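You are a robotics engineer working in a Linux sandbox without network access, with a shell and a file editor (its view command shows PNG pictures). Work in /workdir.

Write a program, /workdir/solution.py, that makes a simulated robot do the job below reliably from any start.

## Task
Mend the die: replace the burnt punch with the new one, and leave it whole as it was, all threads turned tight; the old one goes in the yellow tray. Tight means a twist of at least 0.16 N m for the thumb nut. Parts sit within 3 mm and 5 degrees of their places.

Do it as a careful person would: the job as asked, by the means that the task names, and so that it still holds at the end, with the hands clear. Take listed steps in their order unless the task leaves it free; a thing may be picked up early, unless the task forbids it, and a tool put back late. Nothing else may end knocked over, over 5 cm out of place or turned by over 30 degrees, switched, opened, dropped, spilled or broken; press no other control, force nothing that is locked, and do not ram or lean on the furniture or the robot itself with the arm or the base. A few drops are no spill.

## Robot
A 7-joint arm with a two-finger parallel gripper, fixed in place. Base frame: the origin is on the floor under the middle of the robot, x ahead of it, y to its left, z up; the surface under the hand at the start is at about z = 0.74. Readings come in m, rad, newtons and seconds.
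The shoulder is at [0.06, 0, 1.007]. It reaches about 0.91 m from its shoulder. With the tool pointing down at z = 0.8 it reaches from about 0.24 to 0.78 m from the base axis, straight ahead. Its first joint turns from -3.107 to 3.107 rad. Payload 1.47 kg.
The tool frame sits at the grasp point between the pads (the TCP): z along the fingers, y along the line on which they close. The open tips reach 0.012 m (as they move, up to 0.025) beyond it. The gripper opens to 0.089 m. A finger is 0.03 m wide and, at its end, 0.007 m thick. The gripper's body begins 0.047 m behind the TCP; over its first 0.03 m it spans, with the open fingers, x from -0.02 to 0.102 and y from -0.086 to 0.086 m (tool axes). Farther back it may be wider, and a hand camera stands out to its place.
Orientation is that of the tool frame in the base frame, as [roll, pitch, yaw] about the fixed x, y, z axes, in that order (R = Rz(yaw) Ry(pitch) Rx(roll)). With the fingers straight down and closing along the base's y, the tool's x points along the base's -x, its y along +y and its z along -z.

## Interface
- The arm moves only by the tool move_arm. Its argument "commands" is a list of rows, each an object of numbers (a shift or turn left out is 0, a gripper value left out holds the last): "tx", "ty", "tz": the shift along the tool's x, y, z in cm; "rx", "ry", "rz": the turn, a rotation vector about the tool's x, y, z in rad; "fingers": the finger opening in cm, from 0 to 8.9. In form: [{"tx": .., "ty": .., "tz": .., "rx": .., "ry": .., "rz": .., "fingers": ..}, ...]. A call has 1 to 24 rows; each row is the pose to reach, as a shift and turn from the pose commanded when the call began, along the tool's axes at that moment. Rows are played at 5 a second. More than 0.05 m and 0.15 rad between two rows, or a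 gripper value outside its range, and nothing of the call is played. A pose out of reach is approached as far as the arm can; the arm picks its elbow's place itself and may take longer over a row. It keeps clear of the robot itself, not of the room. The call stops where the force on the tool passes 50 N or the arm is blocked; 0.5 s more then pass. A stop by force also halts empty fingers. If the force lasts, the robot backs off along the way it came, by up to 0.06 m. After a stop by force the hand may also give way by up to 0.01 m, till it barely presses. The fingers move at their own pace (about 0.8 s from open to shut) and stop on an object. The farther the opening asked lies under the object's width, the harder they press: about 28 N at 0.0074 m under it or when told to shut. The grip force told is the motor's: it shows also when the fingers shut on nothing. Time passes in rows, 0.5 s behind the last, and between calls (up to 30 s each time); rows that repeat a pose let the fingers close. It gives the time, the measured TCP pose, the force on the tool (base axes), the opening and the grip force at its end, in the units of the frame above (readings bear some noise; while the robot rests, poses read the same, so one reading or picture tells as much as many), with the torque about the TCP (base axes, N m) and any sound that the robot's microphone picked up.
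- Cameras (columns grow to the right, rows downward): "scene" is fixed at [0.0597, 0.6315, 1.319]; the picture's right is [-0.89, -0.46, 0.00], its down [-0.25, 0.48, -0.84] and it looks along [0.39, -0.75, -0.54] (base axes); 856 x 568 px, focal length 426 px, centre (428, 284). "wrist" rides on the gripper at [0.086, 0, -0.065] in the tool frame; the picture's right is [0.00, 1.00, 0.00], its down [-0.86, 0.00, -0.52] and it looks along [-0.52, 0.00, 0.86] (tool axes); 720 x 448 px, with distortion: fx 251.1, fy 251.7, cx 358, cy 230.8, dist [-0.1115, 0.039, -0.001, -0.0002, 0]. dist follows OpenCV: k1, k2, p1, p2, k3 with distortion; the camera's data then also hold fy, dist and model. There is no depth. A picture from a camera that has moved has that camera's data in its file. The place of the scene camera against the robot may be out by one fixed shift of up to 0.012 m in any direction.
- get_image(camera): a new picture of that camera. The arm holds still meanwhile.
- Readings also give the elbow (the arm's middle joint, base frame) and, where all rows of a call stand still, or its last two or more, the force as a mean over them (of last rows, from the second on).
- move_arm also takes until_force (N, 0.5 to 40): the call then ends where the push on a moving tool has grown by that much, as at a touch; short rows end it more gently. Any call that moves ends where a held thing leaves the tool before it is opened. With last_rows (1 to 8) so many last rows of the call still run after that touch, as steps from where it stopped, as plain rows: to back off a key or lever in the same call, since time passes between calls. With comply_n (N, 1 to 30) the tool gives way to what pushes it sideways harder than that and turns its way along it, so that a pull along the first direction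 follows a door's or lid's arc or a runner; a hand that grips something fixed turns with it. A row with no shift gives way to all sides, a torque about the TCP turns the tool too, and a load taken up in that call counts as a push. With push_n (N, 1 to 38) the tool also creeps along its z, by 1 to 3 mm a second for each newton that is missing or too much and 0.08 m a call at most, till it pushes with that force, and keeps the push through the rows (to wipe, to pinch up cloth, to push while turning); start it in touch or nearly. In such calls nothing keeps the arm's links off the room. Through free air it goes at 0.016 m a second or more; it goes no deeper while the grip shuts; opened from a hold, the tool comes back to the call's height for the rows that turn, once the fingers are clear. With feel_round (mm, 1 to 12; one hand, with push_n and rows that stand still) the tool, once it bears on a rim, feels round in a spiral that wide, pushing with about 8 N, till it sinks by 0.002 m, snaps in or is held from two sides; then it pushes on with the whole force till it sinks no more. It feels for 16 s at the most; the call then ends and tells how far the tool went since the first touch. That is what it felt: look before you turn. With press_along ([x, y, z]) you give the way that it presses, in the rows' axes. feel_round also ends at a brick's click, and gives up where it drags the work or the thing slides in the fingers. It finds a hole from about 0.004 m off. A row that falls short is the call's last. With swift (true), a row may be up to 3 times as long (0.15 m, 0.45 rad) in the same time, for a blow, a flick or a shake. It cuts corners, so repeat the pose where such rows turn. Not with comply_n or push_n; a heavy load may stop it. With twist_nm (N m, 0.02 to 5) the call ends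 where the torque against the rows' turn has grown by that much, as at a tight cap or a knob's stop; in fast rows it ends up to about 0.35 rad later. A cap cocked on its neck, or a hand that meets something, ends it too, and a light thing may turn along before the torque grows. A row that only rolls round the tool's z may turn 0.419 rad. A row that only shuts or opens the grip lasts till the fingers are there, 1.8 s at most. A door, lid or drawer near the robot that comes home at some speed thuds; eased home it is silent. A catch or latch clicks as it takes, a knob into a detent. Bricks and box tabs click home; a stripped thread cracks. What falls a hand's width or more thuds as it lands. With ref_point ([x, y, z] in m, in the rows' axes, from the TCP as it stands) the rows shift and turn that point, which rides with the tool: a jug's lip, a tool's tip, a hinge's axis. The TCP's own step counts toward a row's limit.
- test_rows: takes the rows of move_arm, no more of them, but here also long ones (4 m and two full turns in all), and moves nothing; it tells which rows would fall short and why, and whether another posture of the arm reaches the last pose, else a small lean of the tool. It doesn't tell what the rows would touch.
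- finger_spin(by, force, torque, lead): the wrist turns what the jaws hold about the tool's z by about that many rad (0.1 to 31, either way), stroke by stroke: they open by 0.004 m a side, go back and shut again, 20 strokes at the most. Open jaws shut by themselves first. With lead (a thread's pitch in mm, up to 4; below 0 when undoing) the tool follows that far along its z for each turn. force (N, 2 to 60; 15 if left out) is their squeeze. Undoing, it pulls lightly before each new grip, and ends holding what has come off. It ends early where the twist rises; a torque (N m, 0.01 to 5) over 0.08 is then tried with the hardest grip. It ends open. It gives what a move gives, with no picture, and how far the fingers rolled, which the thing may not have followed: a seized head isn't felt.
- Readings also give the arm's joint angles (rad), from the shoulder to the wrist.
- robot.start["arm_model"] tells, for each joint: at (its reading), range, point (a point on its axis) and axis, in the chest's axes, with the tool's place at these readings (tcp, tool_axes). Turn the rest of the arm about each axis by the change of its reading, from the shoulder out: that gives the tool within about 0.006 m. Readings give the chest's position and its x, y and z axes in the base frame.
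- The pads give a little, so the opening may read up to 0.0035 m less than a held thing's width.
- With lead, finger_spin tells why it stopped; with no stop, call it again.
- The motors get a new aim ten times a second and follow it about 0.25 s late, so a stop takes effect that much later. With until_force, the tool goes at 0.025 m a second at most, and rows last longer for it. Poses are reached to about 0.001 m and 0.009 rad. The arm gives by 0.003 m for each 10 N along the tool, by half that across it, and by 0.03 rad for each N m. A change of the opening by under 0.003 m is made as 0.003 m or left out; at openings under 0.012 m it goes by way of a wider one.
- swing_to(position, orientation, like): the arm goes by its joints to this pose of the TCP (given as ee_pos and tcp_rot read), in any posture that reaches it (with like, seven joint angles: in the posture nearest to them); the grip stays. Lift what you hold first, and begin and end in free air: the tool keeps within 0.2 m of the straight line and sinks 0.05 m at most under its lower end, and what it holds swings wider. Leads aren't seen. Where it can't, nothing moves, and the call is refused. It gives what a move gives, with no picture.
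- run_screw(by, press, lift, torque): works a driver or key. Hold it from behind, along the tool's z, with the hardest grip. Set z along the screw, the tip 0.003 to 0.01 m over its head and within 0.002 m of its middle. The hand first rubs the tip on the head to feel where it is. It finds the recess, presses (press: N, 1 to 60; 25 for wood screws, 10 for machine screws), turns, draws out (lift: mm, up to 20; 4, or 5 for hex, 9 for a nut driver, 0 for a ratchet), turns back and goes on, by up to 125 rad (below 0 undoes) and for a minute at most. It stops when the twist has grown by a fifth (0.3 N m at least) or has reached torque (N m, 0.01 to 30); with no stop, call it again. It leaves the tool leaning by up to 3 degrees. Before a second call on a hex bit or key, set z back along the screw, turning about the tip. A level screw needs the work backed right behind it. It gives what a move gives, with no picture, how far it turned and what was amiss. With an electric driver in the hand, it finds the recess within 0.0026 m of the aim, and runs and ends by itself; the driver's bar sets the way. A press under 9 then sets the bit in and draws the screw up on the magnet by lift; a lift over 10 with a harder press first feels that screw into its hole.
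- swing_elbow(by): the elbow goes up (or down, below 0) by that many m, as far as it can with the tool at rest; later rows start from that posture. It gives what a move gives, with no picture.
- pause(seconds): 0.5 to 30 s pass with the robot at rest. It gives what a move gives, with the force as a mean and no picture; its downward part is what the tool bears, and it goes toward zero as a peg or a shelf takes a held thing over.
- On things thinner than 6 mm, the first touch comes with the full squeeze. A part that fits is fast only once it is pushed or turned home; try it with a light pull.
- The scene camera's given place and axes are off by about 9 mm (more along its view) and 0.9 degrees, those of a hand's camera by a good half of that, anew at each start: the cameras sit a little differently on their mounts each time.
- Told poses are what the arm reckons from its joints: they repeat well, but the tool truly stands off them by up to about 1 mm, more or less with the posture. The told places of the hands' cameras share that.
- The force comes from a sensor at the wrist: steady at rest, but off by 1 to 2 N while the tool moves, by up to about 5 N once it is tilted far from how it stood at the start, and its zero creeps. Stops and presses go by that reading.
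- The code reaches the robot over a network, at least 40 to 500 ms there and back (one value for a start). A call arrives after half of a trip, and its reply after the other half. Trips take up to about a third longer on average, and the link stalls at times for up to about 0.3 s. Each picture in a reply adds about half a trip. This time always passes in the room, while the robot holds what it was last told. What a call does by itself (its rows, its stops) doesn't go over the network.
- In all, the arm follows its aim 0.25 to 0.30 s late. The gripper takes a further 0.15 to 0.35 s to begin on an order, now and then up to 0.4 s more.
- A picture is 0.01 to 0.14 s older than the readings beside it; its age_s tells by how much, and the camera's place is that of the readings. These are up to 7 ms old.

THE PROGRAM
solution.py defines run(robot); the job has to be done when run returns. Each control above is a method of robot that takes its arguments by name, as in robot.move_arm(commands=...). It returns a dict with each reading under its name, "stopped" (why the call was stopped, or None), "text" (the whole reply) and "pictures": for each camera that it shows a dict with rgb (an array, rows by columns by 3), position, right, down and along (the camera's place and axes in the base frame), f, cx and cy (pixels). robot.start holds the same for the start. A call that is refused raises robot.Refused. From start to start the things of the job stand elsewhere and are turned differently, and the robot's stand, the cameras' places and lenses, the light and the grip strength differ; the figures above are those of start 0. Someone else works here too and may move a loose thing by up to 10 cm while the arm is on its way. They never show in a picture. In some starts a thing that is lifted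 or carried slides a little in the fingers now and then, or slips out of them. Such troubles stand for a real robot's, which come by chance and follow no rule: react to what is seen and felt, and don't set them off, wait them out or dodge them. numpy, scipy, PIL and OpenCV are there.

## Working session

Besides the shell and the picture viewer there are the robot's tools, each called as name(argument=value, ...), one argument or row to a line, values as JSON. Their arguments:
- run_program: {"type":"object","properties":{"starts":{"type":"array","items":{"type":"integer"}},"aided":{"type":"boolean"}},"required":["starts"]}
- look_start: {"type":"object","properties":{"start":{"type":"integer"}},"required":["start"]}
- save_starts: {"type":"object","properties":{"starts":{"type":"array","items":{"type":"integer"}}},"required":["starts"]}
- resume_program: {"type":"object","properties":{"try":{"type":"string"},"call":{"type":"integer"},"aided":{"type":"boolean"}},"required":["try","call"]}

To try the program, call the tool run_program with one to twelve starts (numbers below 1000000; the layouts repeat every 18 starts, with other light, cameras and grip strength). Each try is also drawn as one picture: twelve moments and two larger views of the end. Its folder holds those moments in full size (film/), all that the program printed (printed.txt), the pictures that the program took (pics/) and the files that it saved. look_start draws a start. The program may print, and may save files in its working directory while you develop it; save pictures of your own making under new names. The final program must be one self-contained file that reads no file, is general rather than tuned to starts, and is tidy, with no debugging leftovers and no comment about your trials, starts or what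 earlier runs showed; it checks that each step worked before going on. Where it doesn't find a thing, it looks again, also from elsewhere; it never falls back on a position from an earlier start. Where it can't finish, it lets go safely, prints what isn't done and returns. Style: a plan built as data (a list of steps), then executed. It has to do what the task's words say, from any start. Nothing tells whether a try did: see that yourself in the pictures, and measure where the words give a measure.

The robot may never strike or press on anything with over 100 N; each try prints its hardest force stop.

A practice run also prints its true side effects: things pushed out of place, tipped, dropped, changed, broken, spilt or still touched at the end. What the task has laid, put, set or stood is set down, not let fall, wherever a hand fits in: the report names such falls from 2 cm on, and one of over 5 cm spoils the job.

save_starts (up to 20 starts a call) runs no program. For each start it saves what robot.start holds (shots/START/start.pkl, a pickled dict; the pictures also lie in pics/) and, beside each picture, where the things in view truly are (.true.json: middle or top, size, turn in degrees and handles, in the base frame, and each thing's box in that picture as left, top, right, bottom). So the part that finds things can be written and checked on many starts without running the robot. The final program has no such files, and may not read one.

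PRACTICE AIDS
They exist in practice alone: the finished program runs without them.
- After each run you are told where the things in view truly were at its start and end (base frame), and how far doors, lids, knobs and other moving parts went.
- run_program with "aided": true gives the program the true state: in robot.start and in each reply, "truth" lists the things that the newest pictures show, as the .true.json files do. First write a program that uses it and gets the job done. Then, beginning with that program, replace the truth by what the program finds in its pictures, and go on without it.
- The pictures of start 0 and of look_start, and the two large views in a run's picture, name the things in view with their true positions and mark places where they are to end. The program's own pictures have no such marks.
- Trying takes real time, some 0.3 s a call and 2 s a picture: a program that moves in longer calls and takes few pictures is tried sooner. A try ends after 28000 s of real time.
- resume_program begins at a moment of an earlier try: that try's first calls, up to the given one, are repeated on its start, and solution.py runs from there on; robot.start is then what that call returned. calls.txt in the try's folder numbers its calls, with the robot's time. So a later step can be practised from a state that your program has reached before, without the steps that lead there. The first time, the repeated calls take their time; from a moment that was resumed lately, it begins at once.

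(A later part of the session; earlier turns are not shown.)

View /workdir/v/st_a.png

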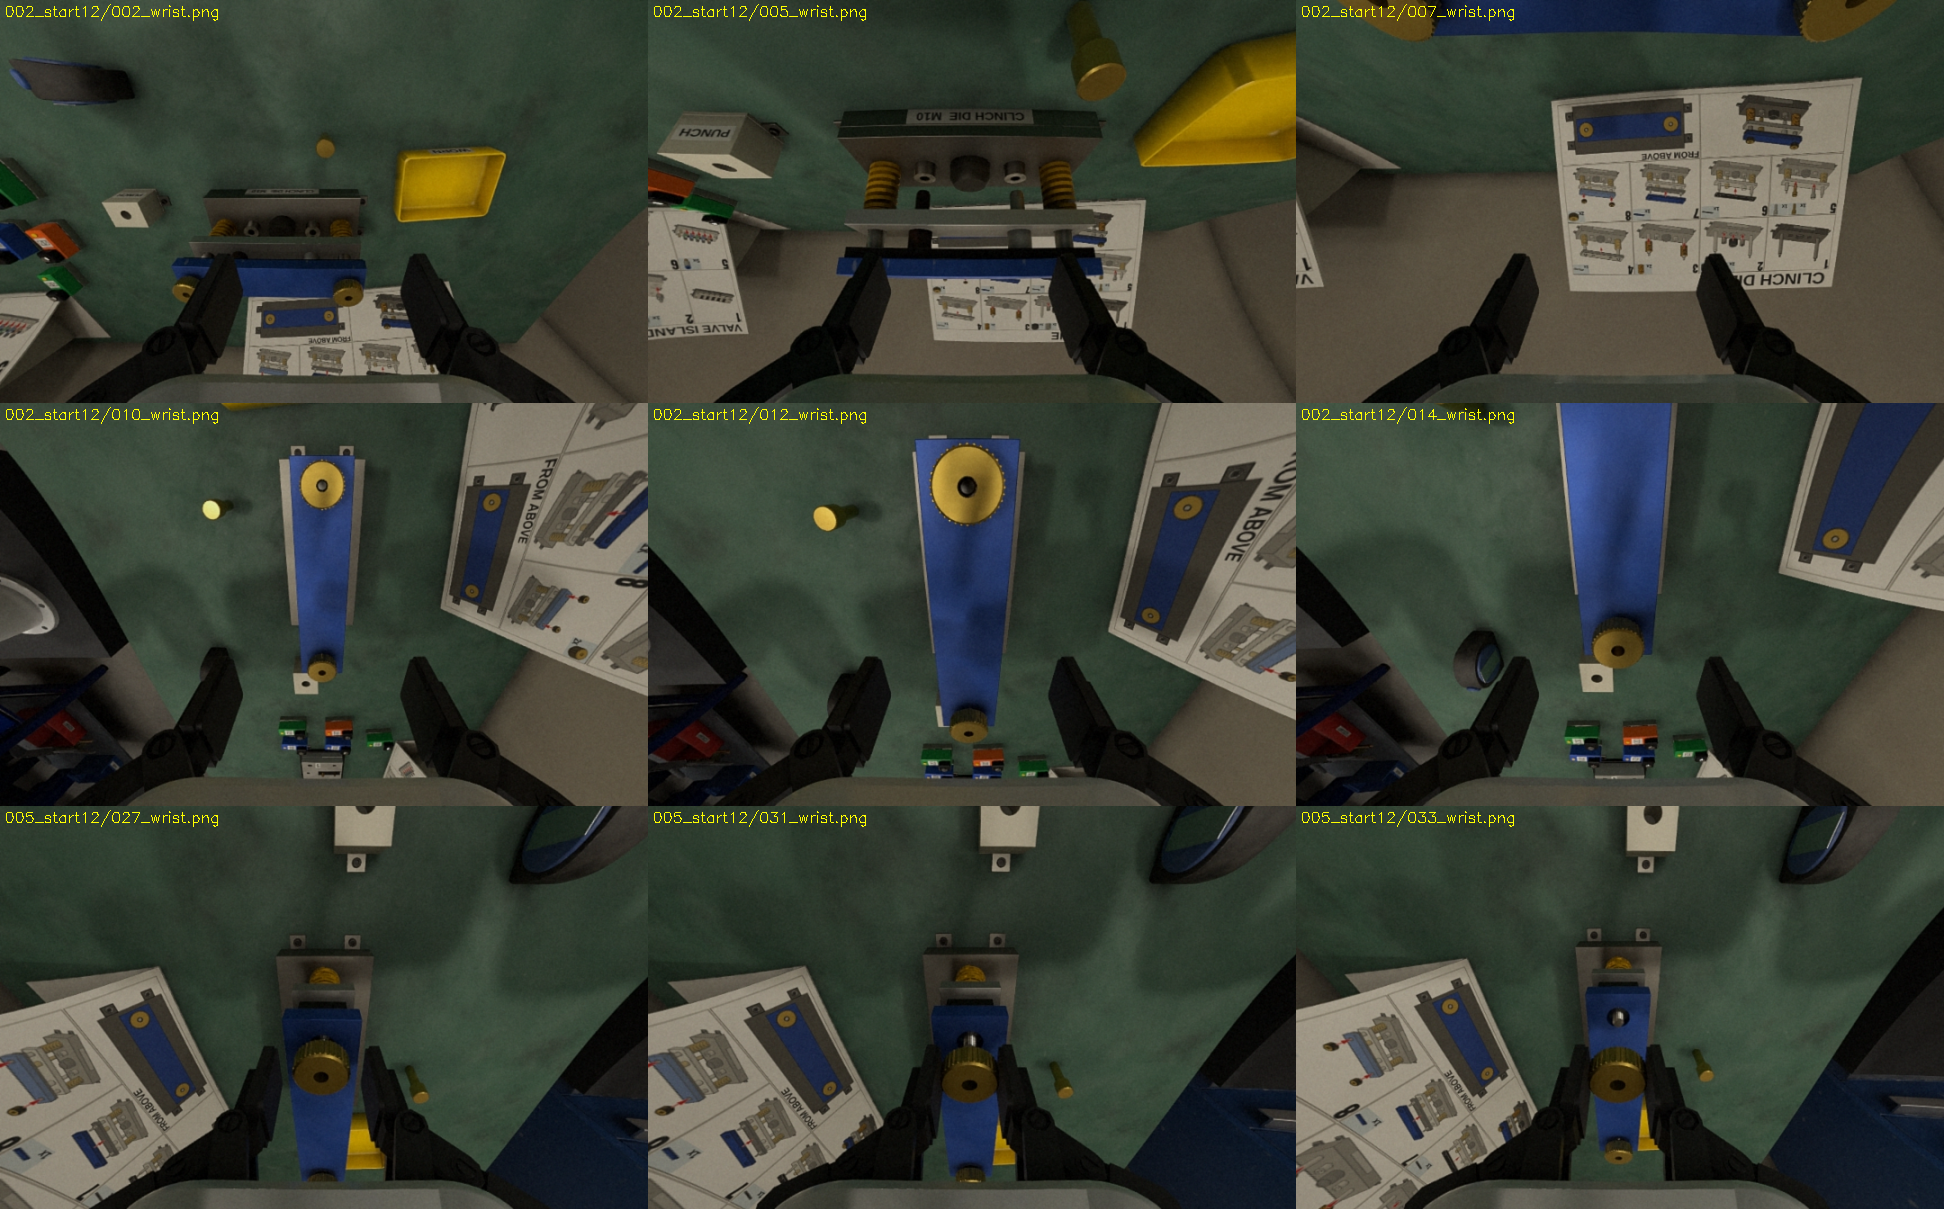

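View /workdir/v/st_b.png

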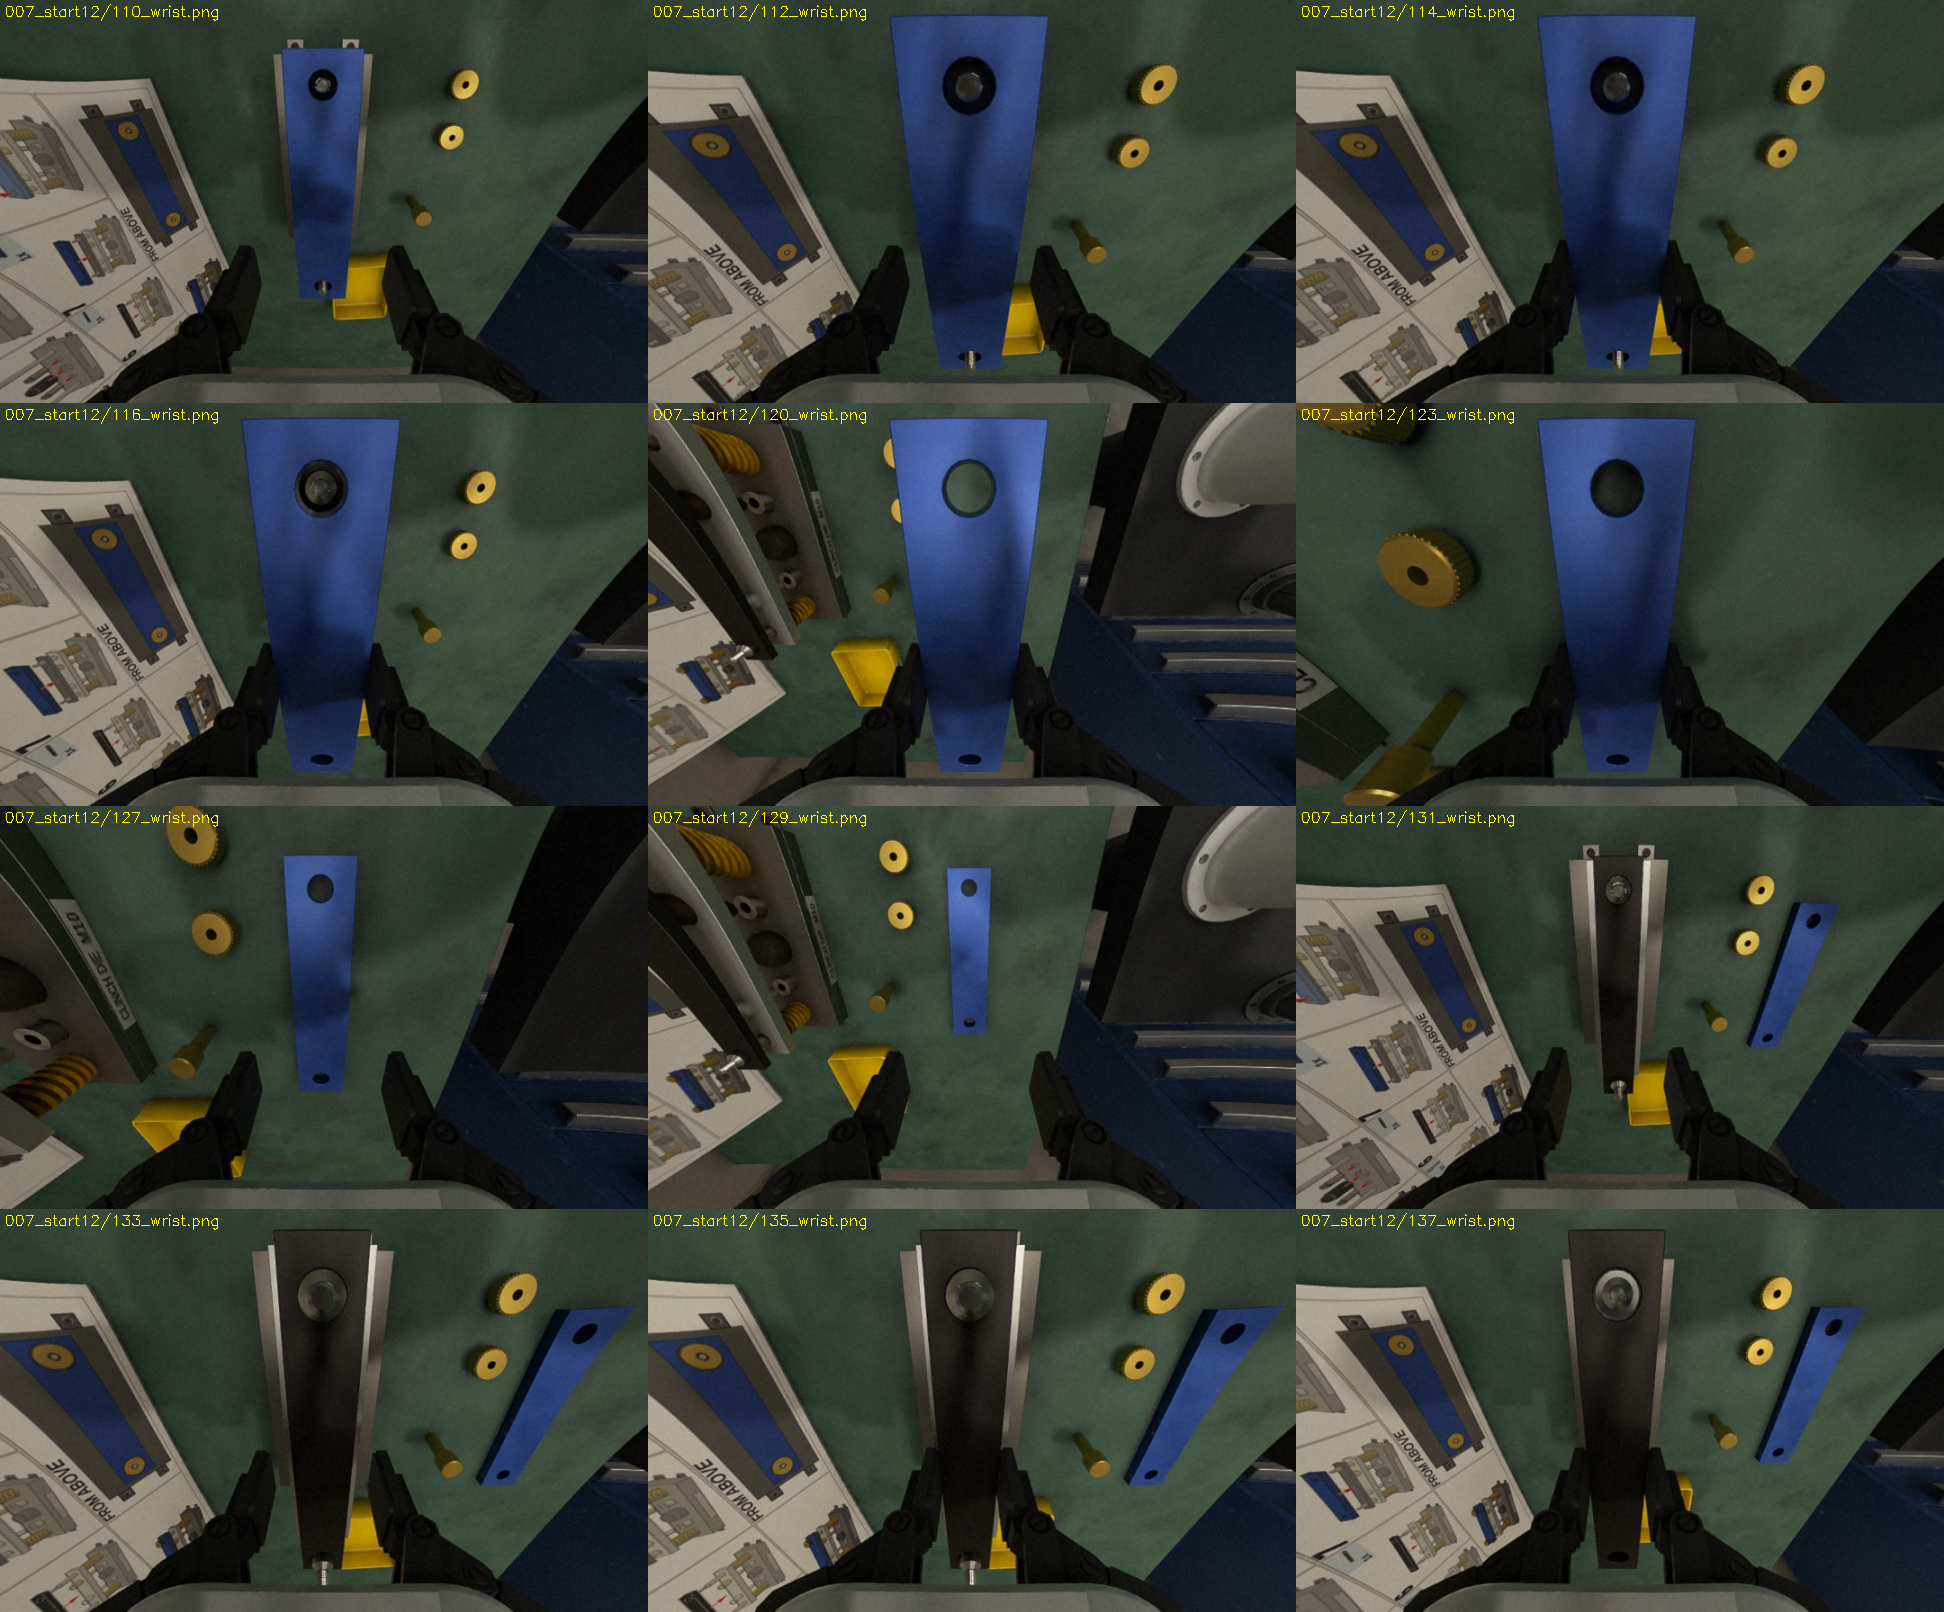

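View /workdir/v/st_c.png

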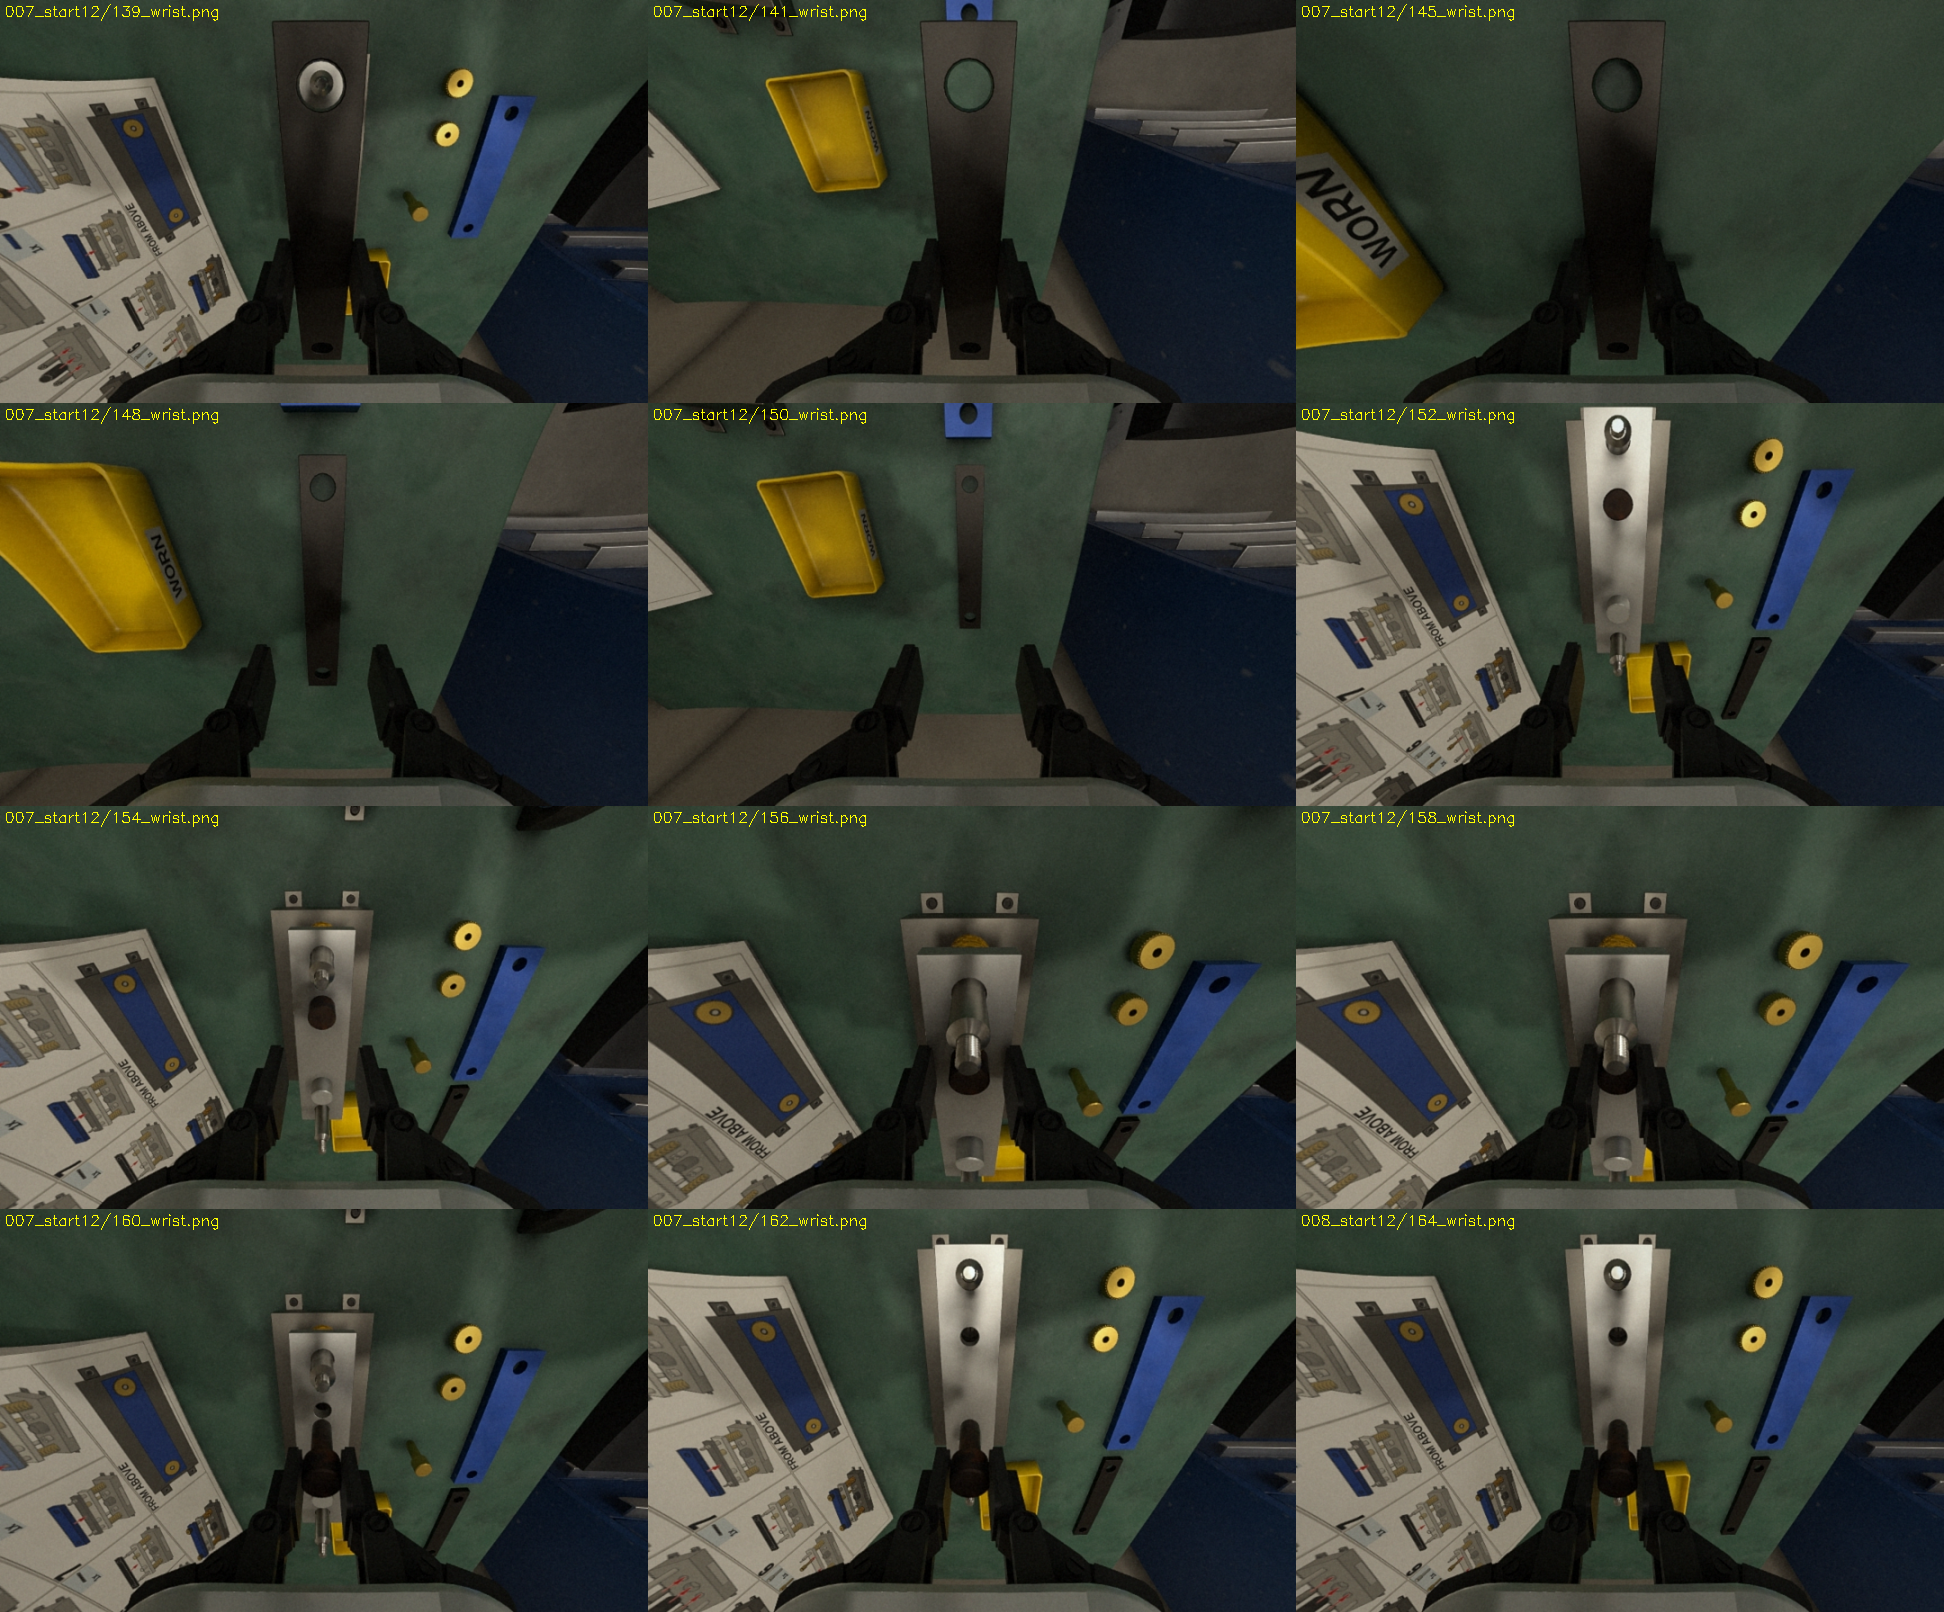

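View /workdir/v/st_d.png

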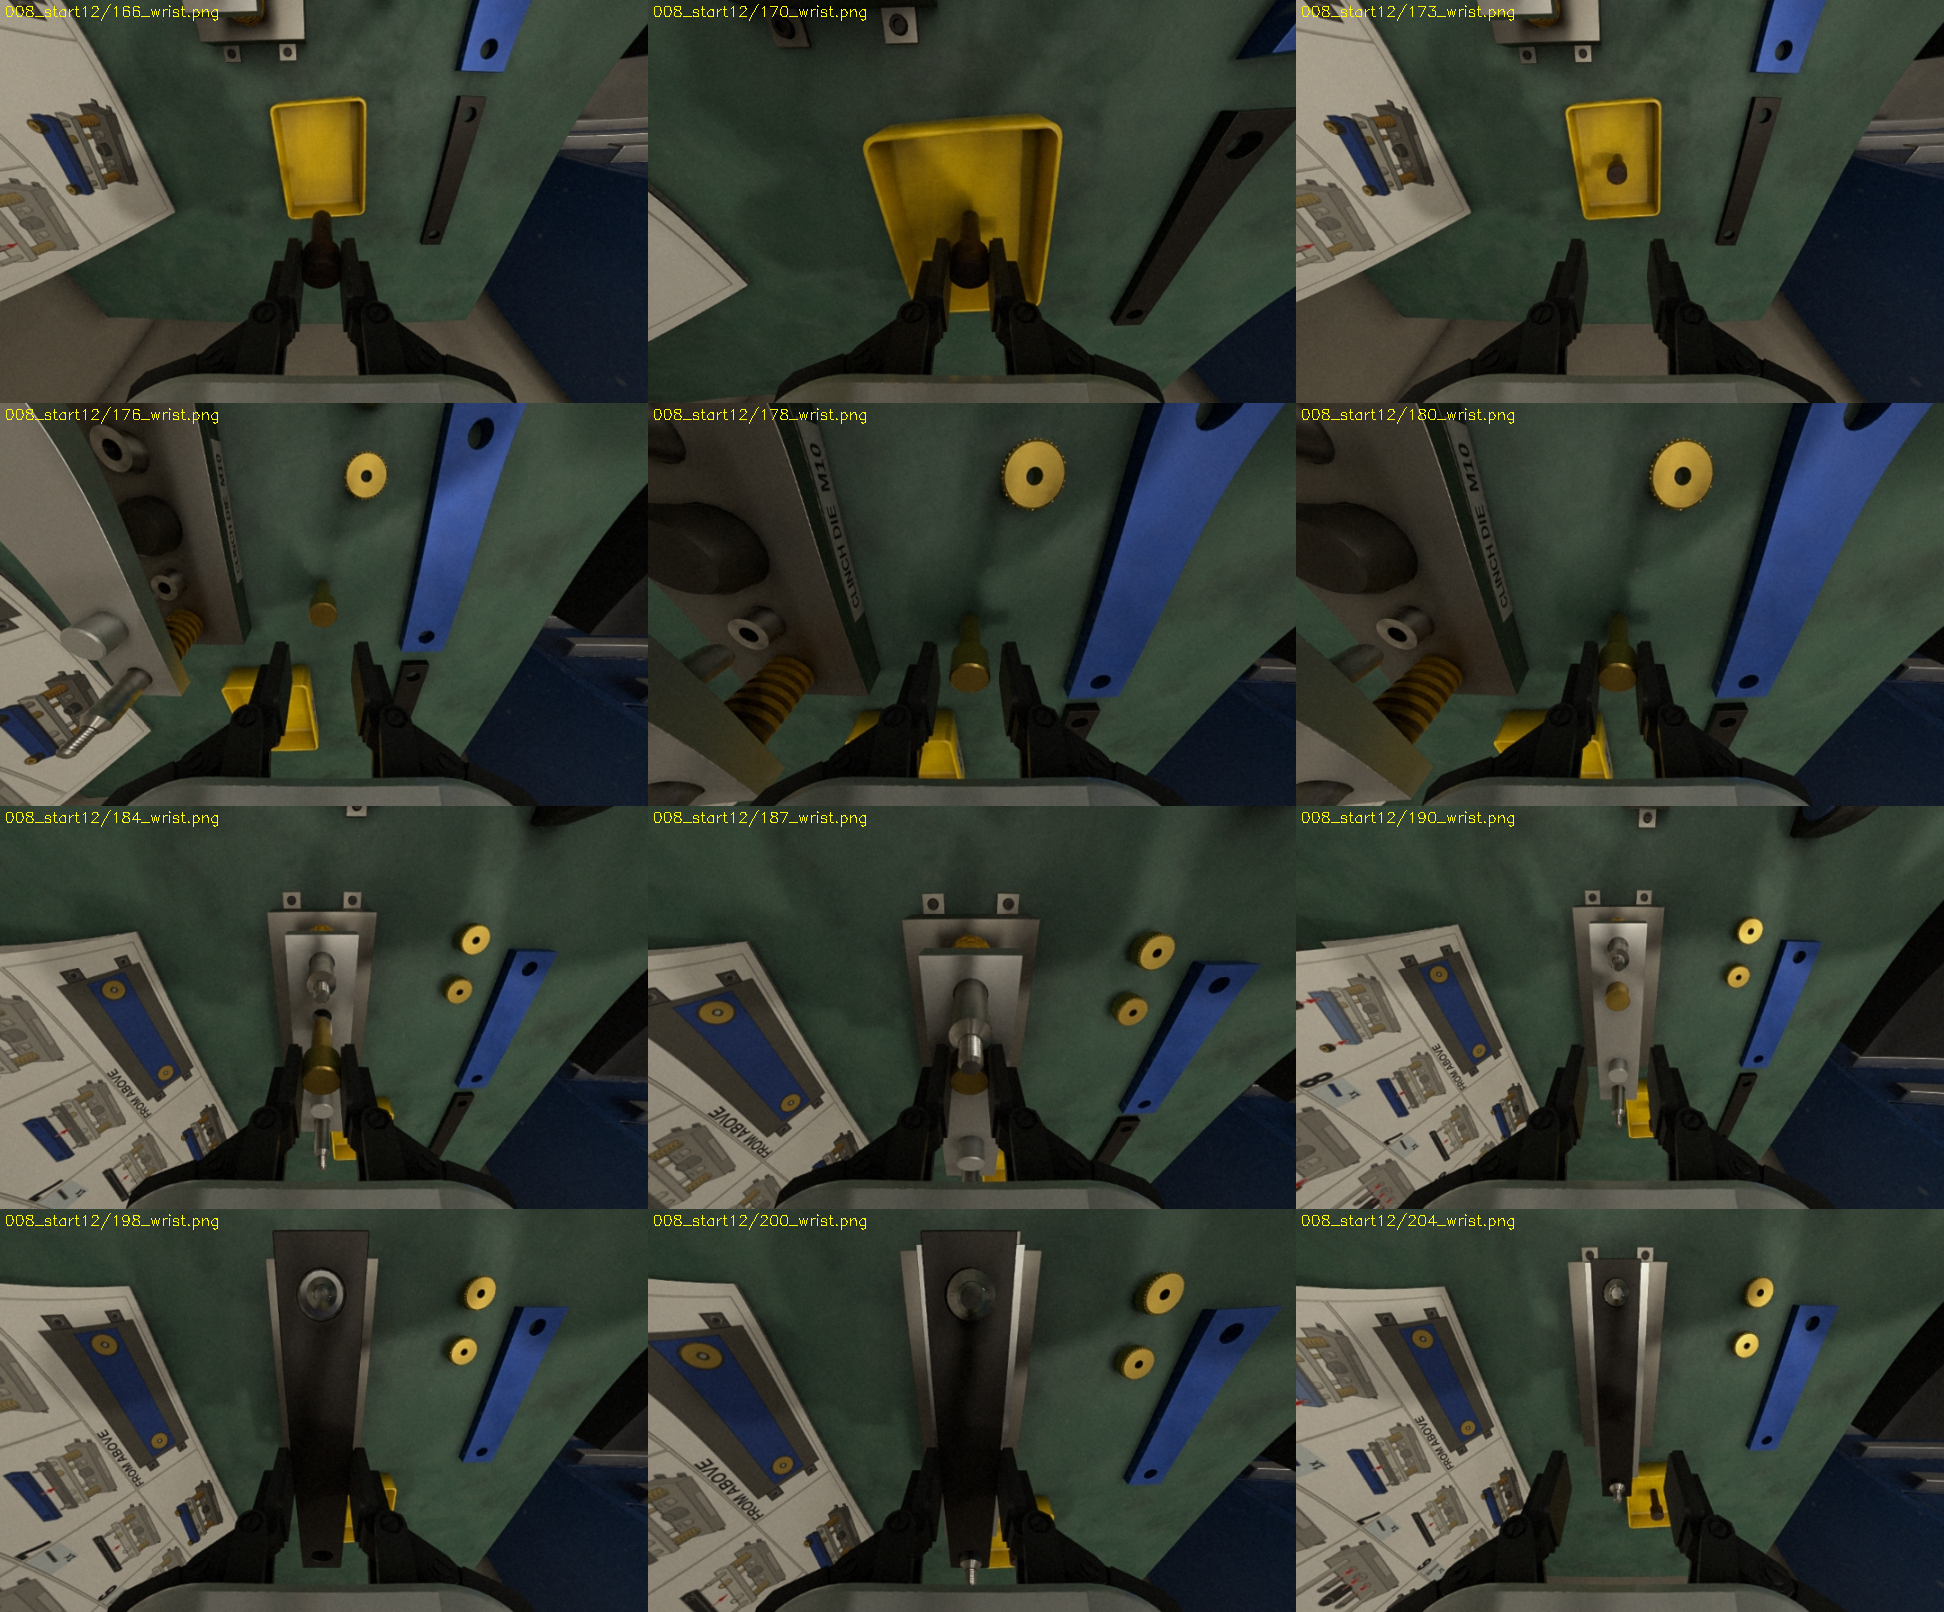

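```bash
cd /workdir; cat > dev/lay.py <<'E'
import json,pickle,numpy as np
for s in range(18):
    th={}
    for cam in ('scene','wrist'):
        for t in json.load(open(f'shots/{s}/pics/000_{cam}.true.json'))['things']:
            if 'centre' in t: th.setdefault(t['name'],t)
    st=pickle.load(open(f'shots/{s}/start.pkl','rb'))
    d=th['blue top plate']; c=np.array(d['centre'][:2]); y=np.radians(d['yaw'])
    U=-np.array([np.cos(y),np.sin(y)]); V=np.array([-U[1],U[0]])
    def rel(n):
        if n not in th: return n+' ?'
        p=np.array(th[n]['centre'][:2]); return '%s (%.2f,%.2f) r%.2f'%(n[:8],(p-c)@U,(p-c)@V,np.hypot(p[0]-.06,p[1]))
    w=st['pictures']['wrist']
    print(s,'die',c,d['yaw'],'r%.2f az%.0f'%(np.hypot(c[0]-.06,c[1]),np.degrees(np.arctan2(c[1],c[0]-.06))),'|',rel('new punch'),'|',rel('yellow tray'),'|',rel('tape measure'),'|',rel('leaflet'),'| ee',st['ee_pos'],'cam',np.round(np.array(w['position'])-st['ee_pos'],4),np.round(w['along'],3),w['cx'],w['cy'])
print(th['leaflet'] if 'leaflet' in th else '', list(th))
E
python dev/lay.py; cat runs/008_start12/calls.txt | tail -5; ls -la --time-style=full-iso runs/008_start12 runs/005_start12 | head -30
```

```text
0 die [ 0.601 -0.262] -135.0 r0.60 az-26 | new punc (-0.20,-0.04) r0.61 | yellow tray ? | tape mea (-0.22,0.20) r0.37 | leaflet ? | ee [0.312, -0.3427, 1.0919] cam [-0.0861 -0.0002  0.0644] [ 0.517  0.    -0.856] 358.0 230.8
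1 die [0.71 0.04] -90.0 r0.65 az4 | new punc (-0.20,-0.07) r0.74 | yellow t (0.22,0.06) r0.64 | tape mea (-0.22,0.20) r0.48 | leaflet ? | ee [0.4289, 0.0623, 1.0817] cam [-0.0861 -0.0002  0.0643] [ 0.517  0.002 -0.856] 358.0 230.8
2 die [0.61 0.24] -90.0 r0.60 az24 | new punc (-0.24,0.11) r0.44 | yellow tray ? | tape measure ? | leaflet ? | ee [0.1971, 0.2991, 1.0883] cam [-0.0864  0.0002  0.0645] [ 0.518  0.    -0.856] 358.0 230.8
3 die [0.66 0.19] -90.0 r0.63 az18 | new punc (-0.21,0.12) r0.48 | yellow tray ? | tape mea (-0.22,0.20) r0.40 | leaflet ? | ee [0.3776, 0.1058, 1.1416] cam [-0.0863  0.      0.0642] [ 0.52  -0.002 -0.854] 358.0 230.8
4 die [0.71 0.04] -90.0 r0.65 az4 | new punc (-0.20,0.12) r0.56 | yellow tray ? | tape mea (-0.22,0.20) r0.48 | leaflet ? | ee [0.4203, 0.0875, 1.103] cam [-0.0862  0.      0.0649] [ 0.516 -0.    -0.856] 358.0 230.8
5 die [ 0.601 -0.403] -135.0 r0.67 az-37 | new punc (-0.17,-0.09) r0.77 | yellow tray ? | tape mea (-0.22,0.20) r0.48 | leaflet ? | ee [0.0965, -0.4212, 1.0552] cam [-0.0863  0.0003  0.0644] [ 0.517 -0.003 -0.856] 358.0 230.8
6 die [ 0.601 -0.403] -135.0 r0.67 az-37 | new punc (-0.10,0.09) r0.58 | yellow tray ? | tape mea (-0.22,0.20) r0.48 | leaflet ? | ee [0.255, -0.2857, 1.1327] cam [-0.0861 -0.0001  0.064 ] [ 0.517  0.    -0.856] 358.0 230.8
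7 die [0.66 0.14] -90.0 r0.62 az13 | new punc (-0.23,0.11) r0.50 | yellow tray ? | tape measure ? | leaflet ? | ee [0.3343, 0.2419, 1.1292] cam [-0.0867  0.0002  0.0642] [ 0.518  0.    -0.856] 358.0 230.8
8 die [ 0.495 -0.368] -135.0 r0.57 az-40 | new punch ? | yellow tray ? | tape measure ? | leaflet ? | ee [0.4047, 0.04, 1.101] cam [-0.0864  0.0002  0.0647] [ 0.517 -0.003 -0.856] 358.0 230.8
9 die [ 0.53  -0.403] -135.0 r0.62 az-41 | new punc (-0.23,-0.04) r0.69 | yellow tray ? | tape mea (-0.22,0.20) r0.45 | leaflet ? | ee [0.3679, -0.2808, 1.1185] cam [-0.0868  0.      0.0646] [ 0.517 -0.001 -0.856] 358.0 230.8
10 die [0.71 0.14] -90.0 r0.66 az12 | new punc (-0.23,-0.07) r0.73 | yellow tray ? | tape mea (-0.22,0.20) r0.46 | leaflet ? | ee [0.4468, -0.0914, 1.0532] cam [-0.0863  0.      0.0647] [ 0.514 -0.001 -0.858] 358.0 230.8
11 die [0.61 0.24] -90.0 r0.60 az24 | new punch ? | yellow tray ? | tape measure ? | leaflet ? | ee [0.188, 0.368, 1.0976] cam [-0.0864 -0.0002  0.0642] [ 0.518  0.003 -0.855] 358.0 230.8
12 die [0.61 0.09] -90.0 r0.56 az9 | new punc (0.06,0.13) r0.45 | yellow t (0.24,0.07) r0.58 | tape measure ? | leaflet ? | ee [0.4731, 0.2478, 1.0993] cam [-0.0867 -0.0004  0.0646] [ 0.517  0.001 -0.856] 358.0 230.8
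13 die [0.66 0.29] -90.0 r0.67 az26 | new punc (-0.21,-0.01) r0.62 | yellow tray ? | tape measure ? | leaflet ? | ee [0.3395, 0.4117, 1.1234] cam [-0.0858  0.0002  0.0645] [ 0.517 -0.002 -0.856] 358.0 230.8
14 die [ 0.601 -0.403] -135.0 r0.67 az-37 | new punc (-0.20,-0.05) r0.72 | yellow tray ? | tape mea (-0.22,0.20) r0.48 | leaflet ? | ee [0.3866, -0.1776, 1.0522] cam [-0.086   0.0004  0.0644] [ 0.518 -0.001 -0.855] 358.0 230.8
15 die [ 0.636 -0.368] -135.0 r0.68 az-33 | new punc (-0.24,0.06) r0.61 | yellow tray ? | tape mea (-0.22,0.20) r0.47 | leaflet ? | ee [0.3939, -0.0893, 1.0868] cam [-0.086  -0.0003  0.0648] [ 0.516  0.    -0.857] 358.0 230.8
16 die [ 0.601 -0.332] -135.0 r0.63 az-32 | new punch ? | yellow tray ? | tape mea (-0.22,0.20) r0.42 | leaflet ? | ee [0.1735, -0.3139, 1.084] cam [-0.0863 -0.0001  0.0646] [ 0.517  0.001 -0.856] 358.0 230.8
17 die [0.61 0.24] -90.0 r0.60 az24 | new punc (-0.05,0.06) r0.53 | yellow tray ? | tape mea (-0.22,0.20) r0.35 | leaflet ? | ee [0.4238, -0.1076, 1.0583] cam [-0.086   0.      0.0645] [ 0.515  0.001 -0.857] 358.0 230.8
 ['flange pilot', 'punch plate', 'black backing bar', 'blue top plate', 'silver punch', 'new punch', 'die anvil', 'die spring', 'thumb nut', 'burnt punch', 'tape measure', 'green solenoid valve']
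198 635.2 s get_image
199 638.5 s move_arm
200 639.8 s move_arm
201 644.3 s move_arm
202 644.7 s get_image
runs/005_start12:
total 8644
drwxr-xr-x  4 agent agent    4096 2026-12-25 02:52:59.200569529 +0000 .
drwxr-xr-x 15 agent agent    4096 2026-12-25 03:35:46.616569529 +0000 ..
-rw-r--r--  1 agent agent     935 1970-01-01 00:00:00.000000000 +0000 calls.txt
drwxr-xr-x  2 agent agent    4096 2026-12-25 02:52:59.176569529 +0000 film
-rw-r--r--  1 agent agent 1051648 1970-01-01 00:00:00.000000000 +0000 film.png
-rw-r--r--  1 agent agent 7763567 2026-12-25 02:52:33.032569529 +0000 log.pkl
drwxr-xr-x  2 agent agent    4096 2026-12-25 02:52:32.998799705 +0000 pics
-rw-r--r--  1 agent agent    4591 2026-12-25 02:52:33.036569529 +0000 printed.txt
-rw-r--r--  1 agent agent    3428 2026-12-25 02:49:21.847480227 +0000 solution.py

runs/008_start12:
total 17424
drwxr-xr-x  4 agent agent     4096 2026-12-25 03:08:15.528569529 +0000 .
drwxr-xr-x 15 agent agent     4096 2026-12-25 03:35:46.616569529 +0000 ..
-rw-r--r--  1 agent agent     4206 1970-01-01 00:00:00.000000000 +0000 calls.txt
drwxr-xr-x  2 agent agent     4096 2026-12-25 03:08:15.472569529 +0000 film
-rw-r--r--  1 agent agent  1301685 1970-01-01 00:00:00.000000000 +0000 film.png
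-rw-r--r--  1 agent agent 16497912 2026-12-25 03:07:30.232569529 +0000 log.pkl
drwxr-xr-x  2 agent agent     4096 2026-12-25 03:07:30.179495545 +0000 pics
-rw-r--r--  1 agent agent     4141 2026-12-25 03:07:30.236569529 +0000 printed.txt
-rw-r--r--  1 agent agent     4878 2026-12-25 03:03:25.636465326 +0000 solution.py
```

```bash
cd /workdir; cat > dev/col.py <<'E'
import json,pickle,numpy as np,cv2
np.set_printoptions(precision=4,suppress=True,linewidth=200)
for s in range(18):
    st=pickle.load(open(f'shots/{s}/start.pkl','rb')); w=st['pictures']['wrist']
    im=cv2.GaussianBlur(w['rgb'].astype(np.float32),(0,0),1); r,g,b=im.transpose(2,0,1)
    L=im.mean(2)
    green=(g>r*1.1)&(g>b*1.1)
    white=(L>np.percentile(L,95))&(b>0.6*r)&(r>0.8*b)
    blue=(b>1.6*r)&(b>70)
    yel=(r>3*b)&(r>150)
    noise=np.std((w['rgb'].astype(np.float32)-im)[green],axis=0)
    print(s,'table',np.median(im[green],0).round(),'white',np.median(im[white],0).round(),'blue',np.median(im[blue],0).round(),'yel',np.median(im[yel],0).round(),'noise',noise.round(1),'j',st['joint angles'],st['elbow'])
print({k:v for k,v in w.items() if k!='rgb'})
E
python dev/col.py; df -h /workdir | tail -1
```

```text
0 table [56. 72. 57.] white [185. 177. 159.] blue [35. 51. 93.] yel [163. 121.   8.] noise [2.  1.9 1.9] j [-0.922, -0.176, -0.014, 1.874, -0.002, 1.445, 2.208] [0.0591, -0.001, 1.305]
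1 table [64. 79. 62.] white [191. 176. 157.] blue [ 40.  57. 102.] yel [191. 143.   3.] noise [1.4 1.4 1.4] j [1.466, -0.721, -0.894, 2.03, -0.541, 1.609, -2.45] [0.083, -0.1722, 1.249]
2 table [68. 82. 66.] white [187. 169. 153.] blue [ 43.  60. 106.] yel [198. 147.  10.] noise [1.9 1.9 1.8] j [1.133, -0.503, 0.007, 2.164, 0.003, 1.478, -2.004] [0.019, -0.086, 1.2891]
3 table [61. 75. 58.] white [176. 163. 143.] blue [34. 52. 96.] yel [173. 132.   2.] noise [2.1 2.1 2. ] j [1.449, -0.689, -0.695, 1.941, -0.429, 1.747, -2.344] [0.0749, -0.1579, 1.2591]
4 table [65. 77. 60.] white [181. 164. 143.] blue [37. 53. 99.] yel [178. 131.   1.] noise [1.2 1.2 1.1] j [1.504, -0.681, -0.859, 1.972, -0.497, 1.649, -2.41] [0.0889, -0.16, 1.2559]
5 table [70. 81. 64.] white [200. 175. 157.] blue [43. 53. 92.] yel [181. 125.   4.] noise [1.8 1.8 1.7] j [-1.489, -0.195, 0.005, 1.997, 0.0, 1.337, 1.656] [0.06, 0.0049, 1.305]
6 table [71. 85. 67.] white [170. 152. 135.] blue [ 37.  55. 103.] yel [177. 123.   4.] noise [1.6 1.6 1.5] j [-0.97, -0.419, -0.002, 1.972, 0.0, 1.588, 2.169] [0.02, 0.0588, 1.2961]
7 table [61. 76. 61.] white [181. 167. 152.] blue [ 35.  53. 102.] yel [169. 126.   2.] noise [1.8 1.8 1.8] j [0.726, -0.358, -0.003, 1.932, -0.002, 1.566, -2.417] [0.02, -0.0361, 1.3]
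8 table [62. 76. 60.] white [188. 171. 155.] blue [ 42.  62. 119.] yel [184. 139.   4.] noise [1.6 1.6 1.6] j [1.405, -0.801, -0.806, 2.035, -0.552, 1.705, -2.447] [0.0671, -0.189, 1.237]
9 table [61. 77. 66.] white [173. 164. 156.] blue [35. 51. 99.] yel [178. 129.   4.] noise [1.4 1.3 1.3] j [-0.539, -0.199, -0.175, 1.815, -0.035, 1.522, 2.433] [0.049, -0.0041, 1.3041]
10 table [63. 75. 57.] white [189. 168. 146.] blue [38. 50. 86.] yel [180. 129.   2.] noise [1.5 1.5 1.5] j [-0.501, -0.286, 0.232, 2.079, 0.066, 1.342, 2.848] [0.0359, 0.027, 1.3032]
11 table [57. 69. 54.] white [172. 157. 139.] blue [ 39.  56. 101.] yel [169. 125.   2.] noise [1.8 1.8 1.7] j [1.229, -0.297, 0.005, 1.972, 0.002, 1.464, -1.908] [0.0478, -0.034, 1.3029]
12 table [53. 67. 53.] white [154. 145. 128.] blue [30. 48. 89.] yel [170. 134.  22.] noise [1.9 1.8 1.8] j [0.457, 0.017, 0.084, 1.641, -0.002, 1.484, -2.601] [0.1099, 0.0291, 1.299]
13 table [69. 83. 64.] white [204. 184. 163.] blue [ 42.  60. 109.] yel [190. 140.   2.] noise [1.6 1.6 1.6] j [0.97, 0.093, 0.003, 1.482, 0.0, 1.569, -2.168] [0.105, 0.0659, 1.2941]
14 table [66. 82. 63.] white [178. 165. 143.] blue [ 42.  62. 110.] yel [176. 134.   2.] noise [1.9 1.9 1.9] j [-0.656, -0.368, 0.133, 2.159, 0.049, 1.347, 2.599] [0.0191, 0.04, 1.2991]
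15 table [57. 75. 58.] white [188. 180. 161.] blue [39. 54. 94.] yel [167. 132.   2.] noise [2.1 2.1 2.1] j [-1.702, -0.955, 0.845, 2.066, 0.672, 1.775, 2.175] [0.1278, 0.212, 1.205]
16 table [79. 95. 71.] white [206. 186. 158.] blue [42. 57. 99.] yel [200. 144.   4.] noise [2.1 2.1 2.1] j [-1.237, -0.489, 0.01, 2.166, 0.005, 1.464, 1.913] [0.0311, 0.086, 1.2901]
17 table [63. 76. 60.] white [185. 166. 149.] blue [35. 49. 92.] yel [173. 125.   2.] noise [2.1 2.  2. ] j [-1.684, -0.805, 0.958, 2.07, 0.63, 1.604, 2.258] [0.1239, 0.184, 1.2319]
{'position': array([ 0.3378, -0.1076,  1.1228]), 'right': array([-0.0002,  1.    ,  0.0008]), 'down': array([ 0.8571, -0.0002,  0.5152]), 'along': array([ 0.5152,  0.0009, -0.8571]), 'f': 251.1, 'cx': 358.0, 'cy': 230.8, 'fy': 251.7, 'dist': array([-0.1115,  0.039 , -0.001 , -0.0002,  0.    ]), 'model': 'radial', 'age_s': 0.038}
/dev/vda        252G  1.8G   80G   3% /
```

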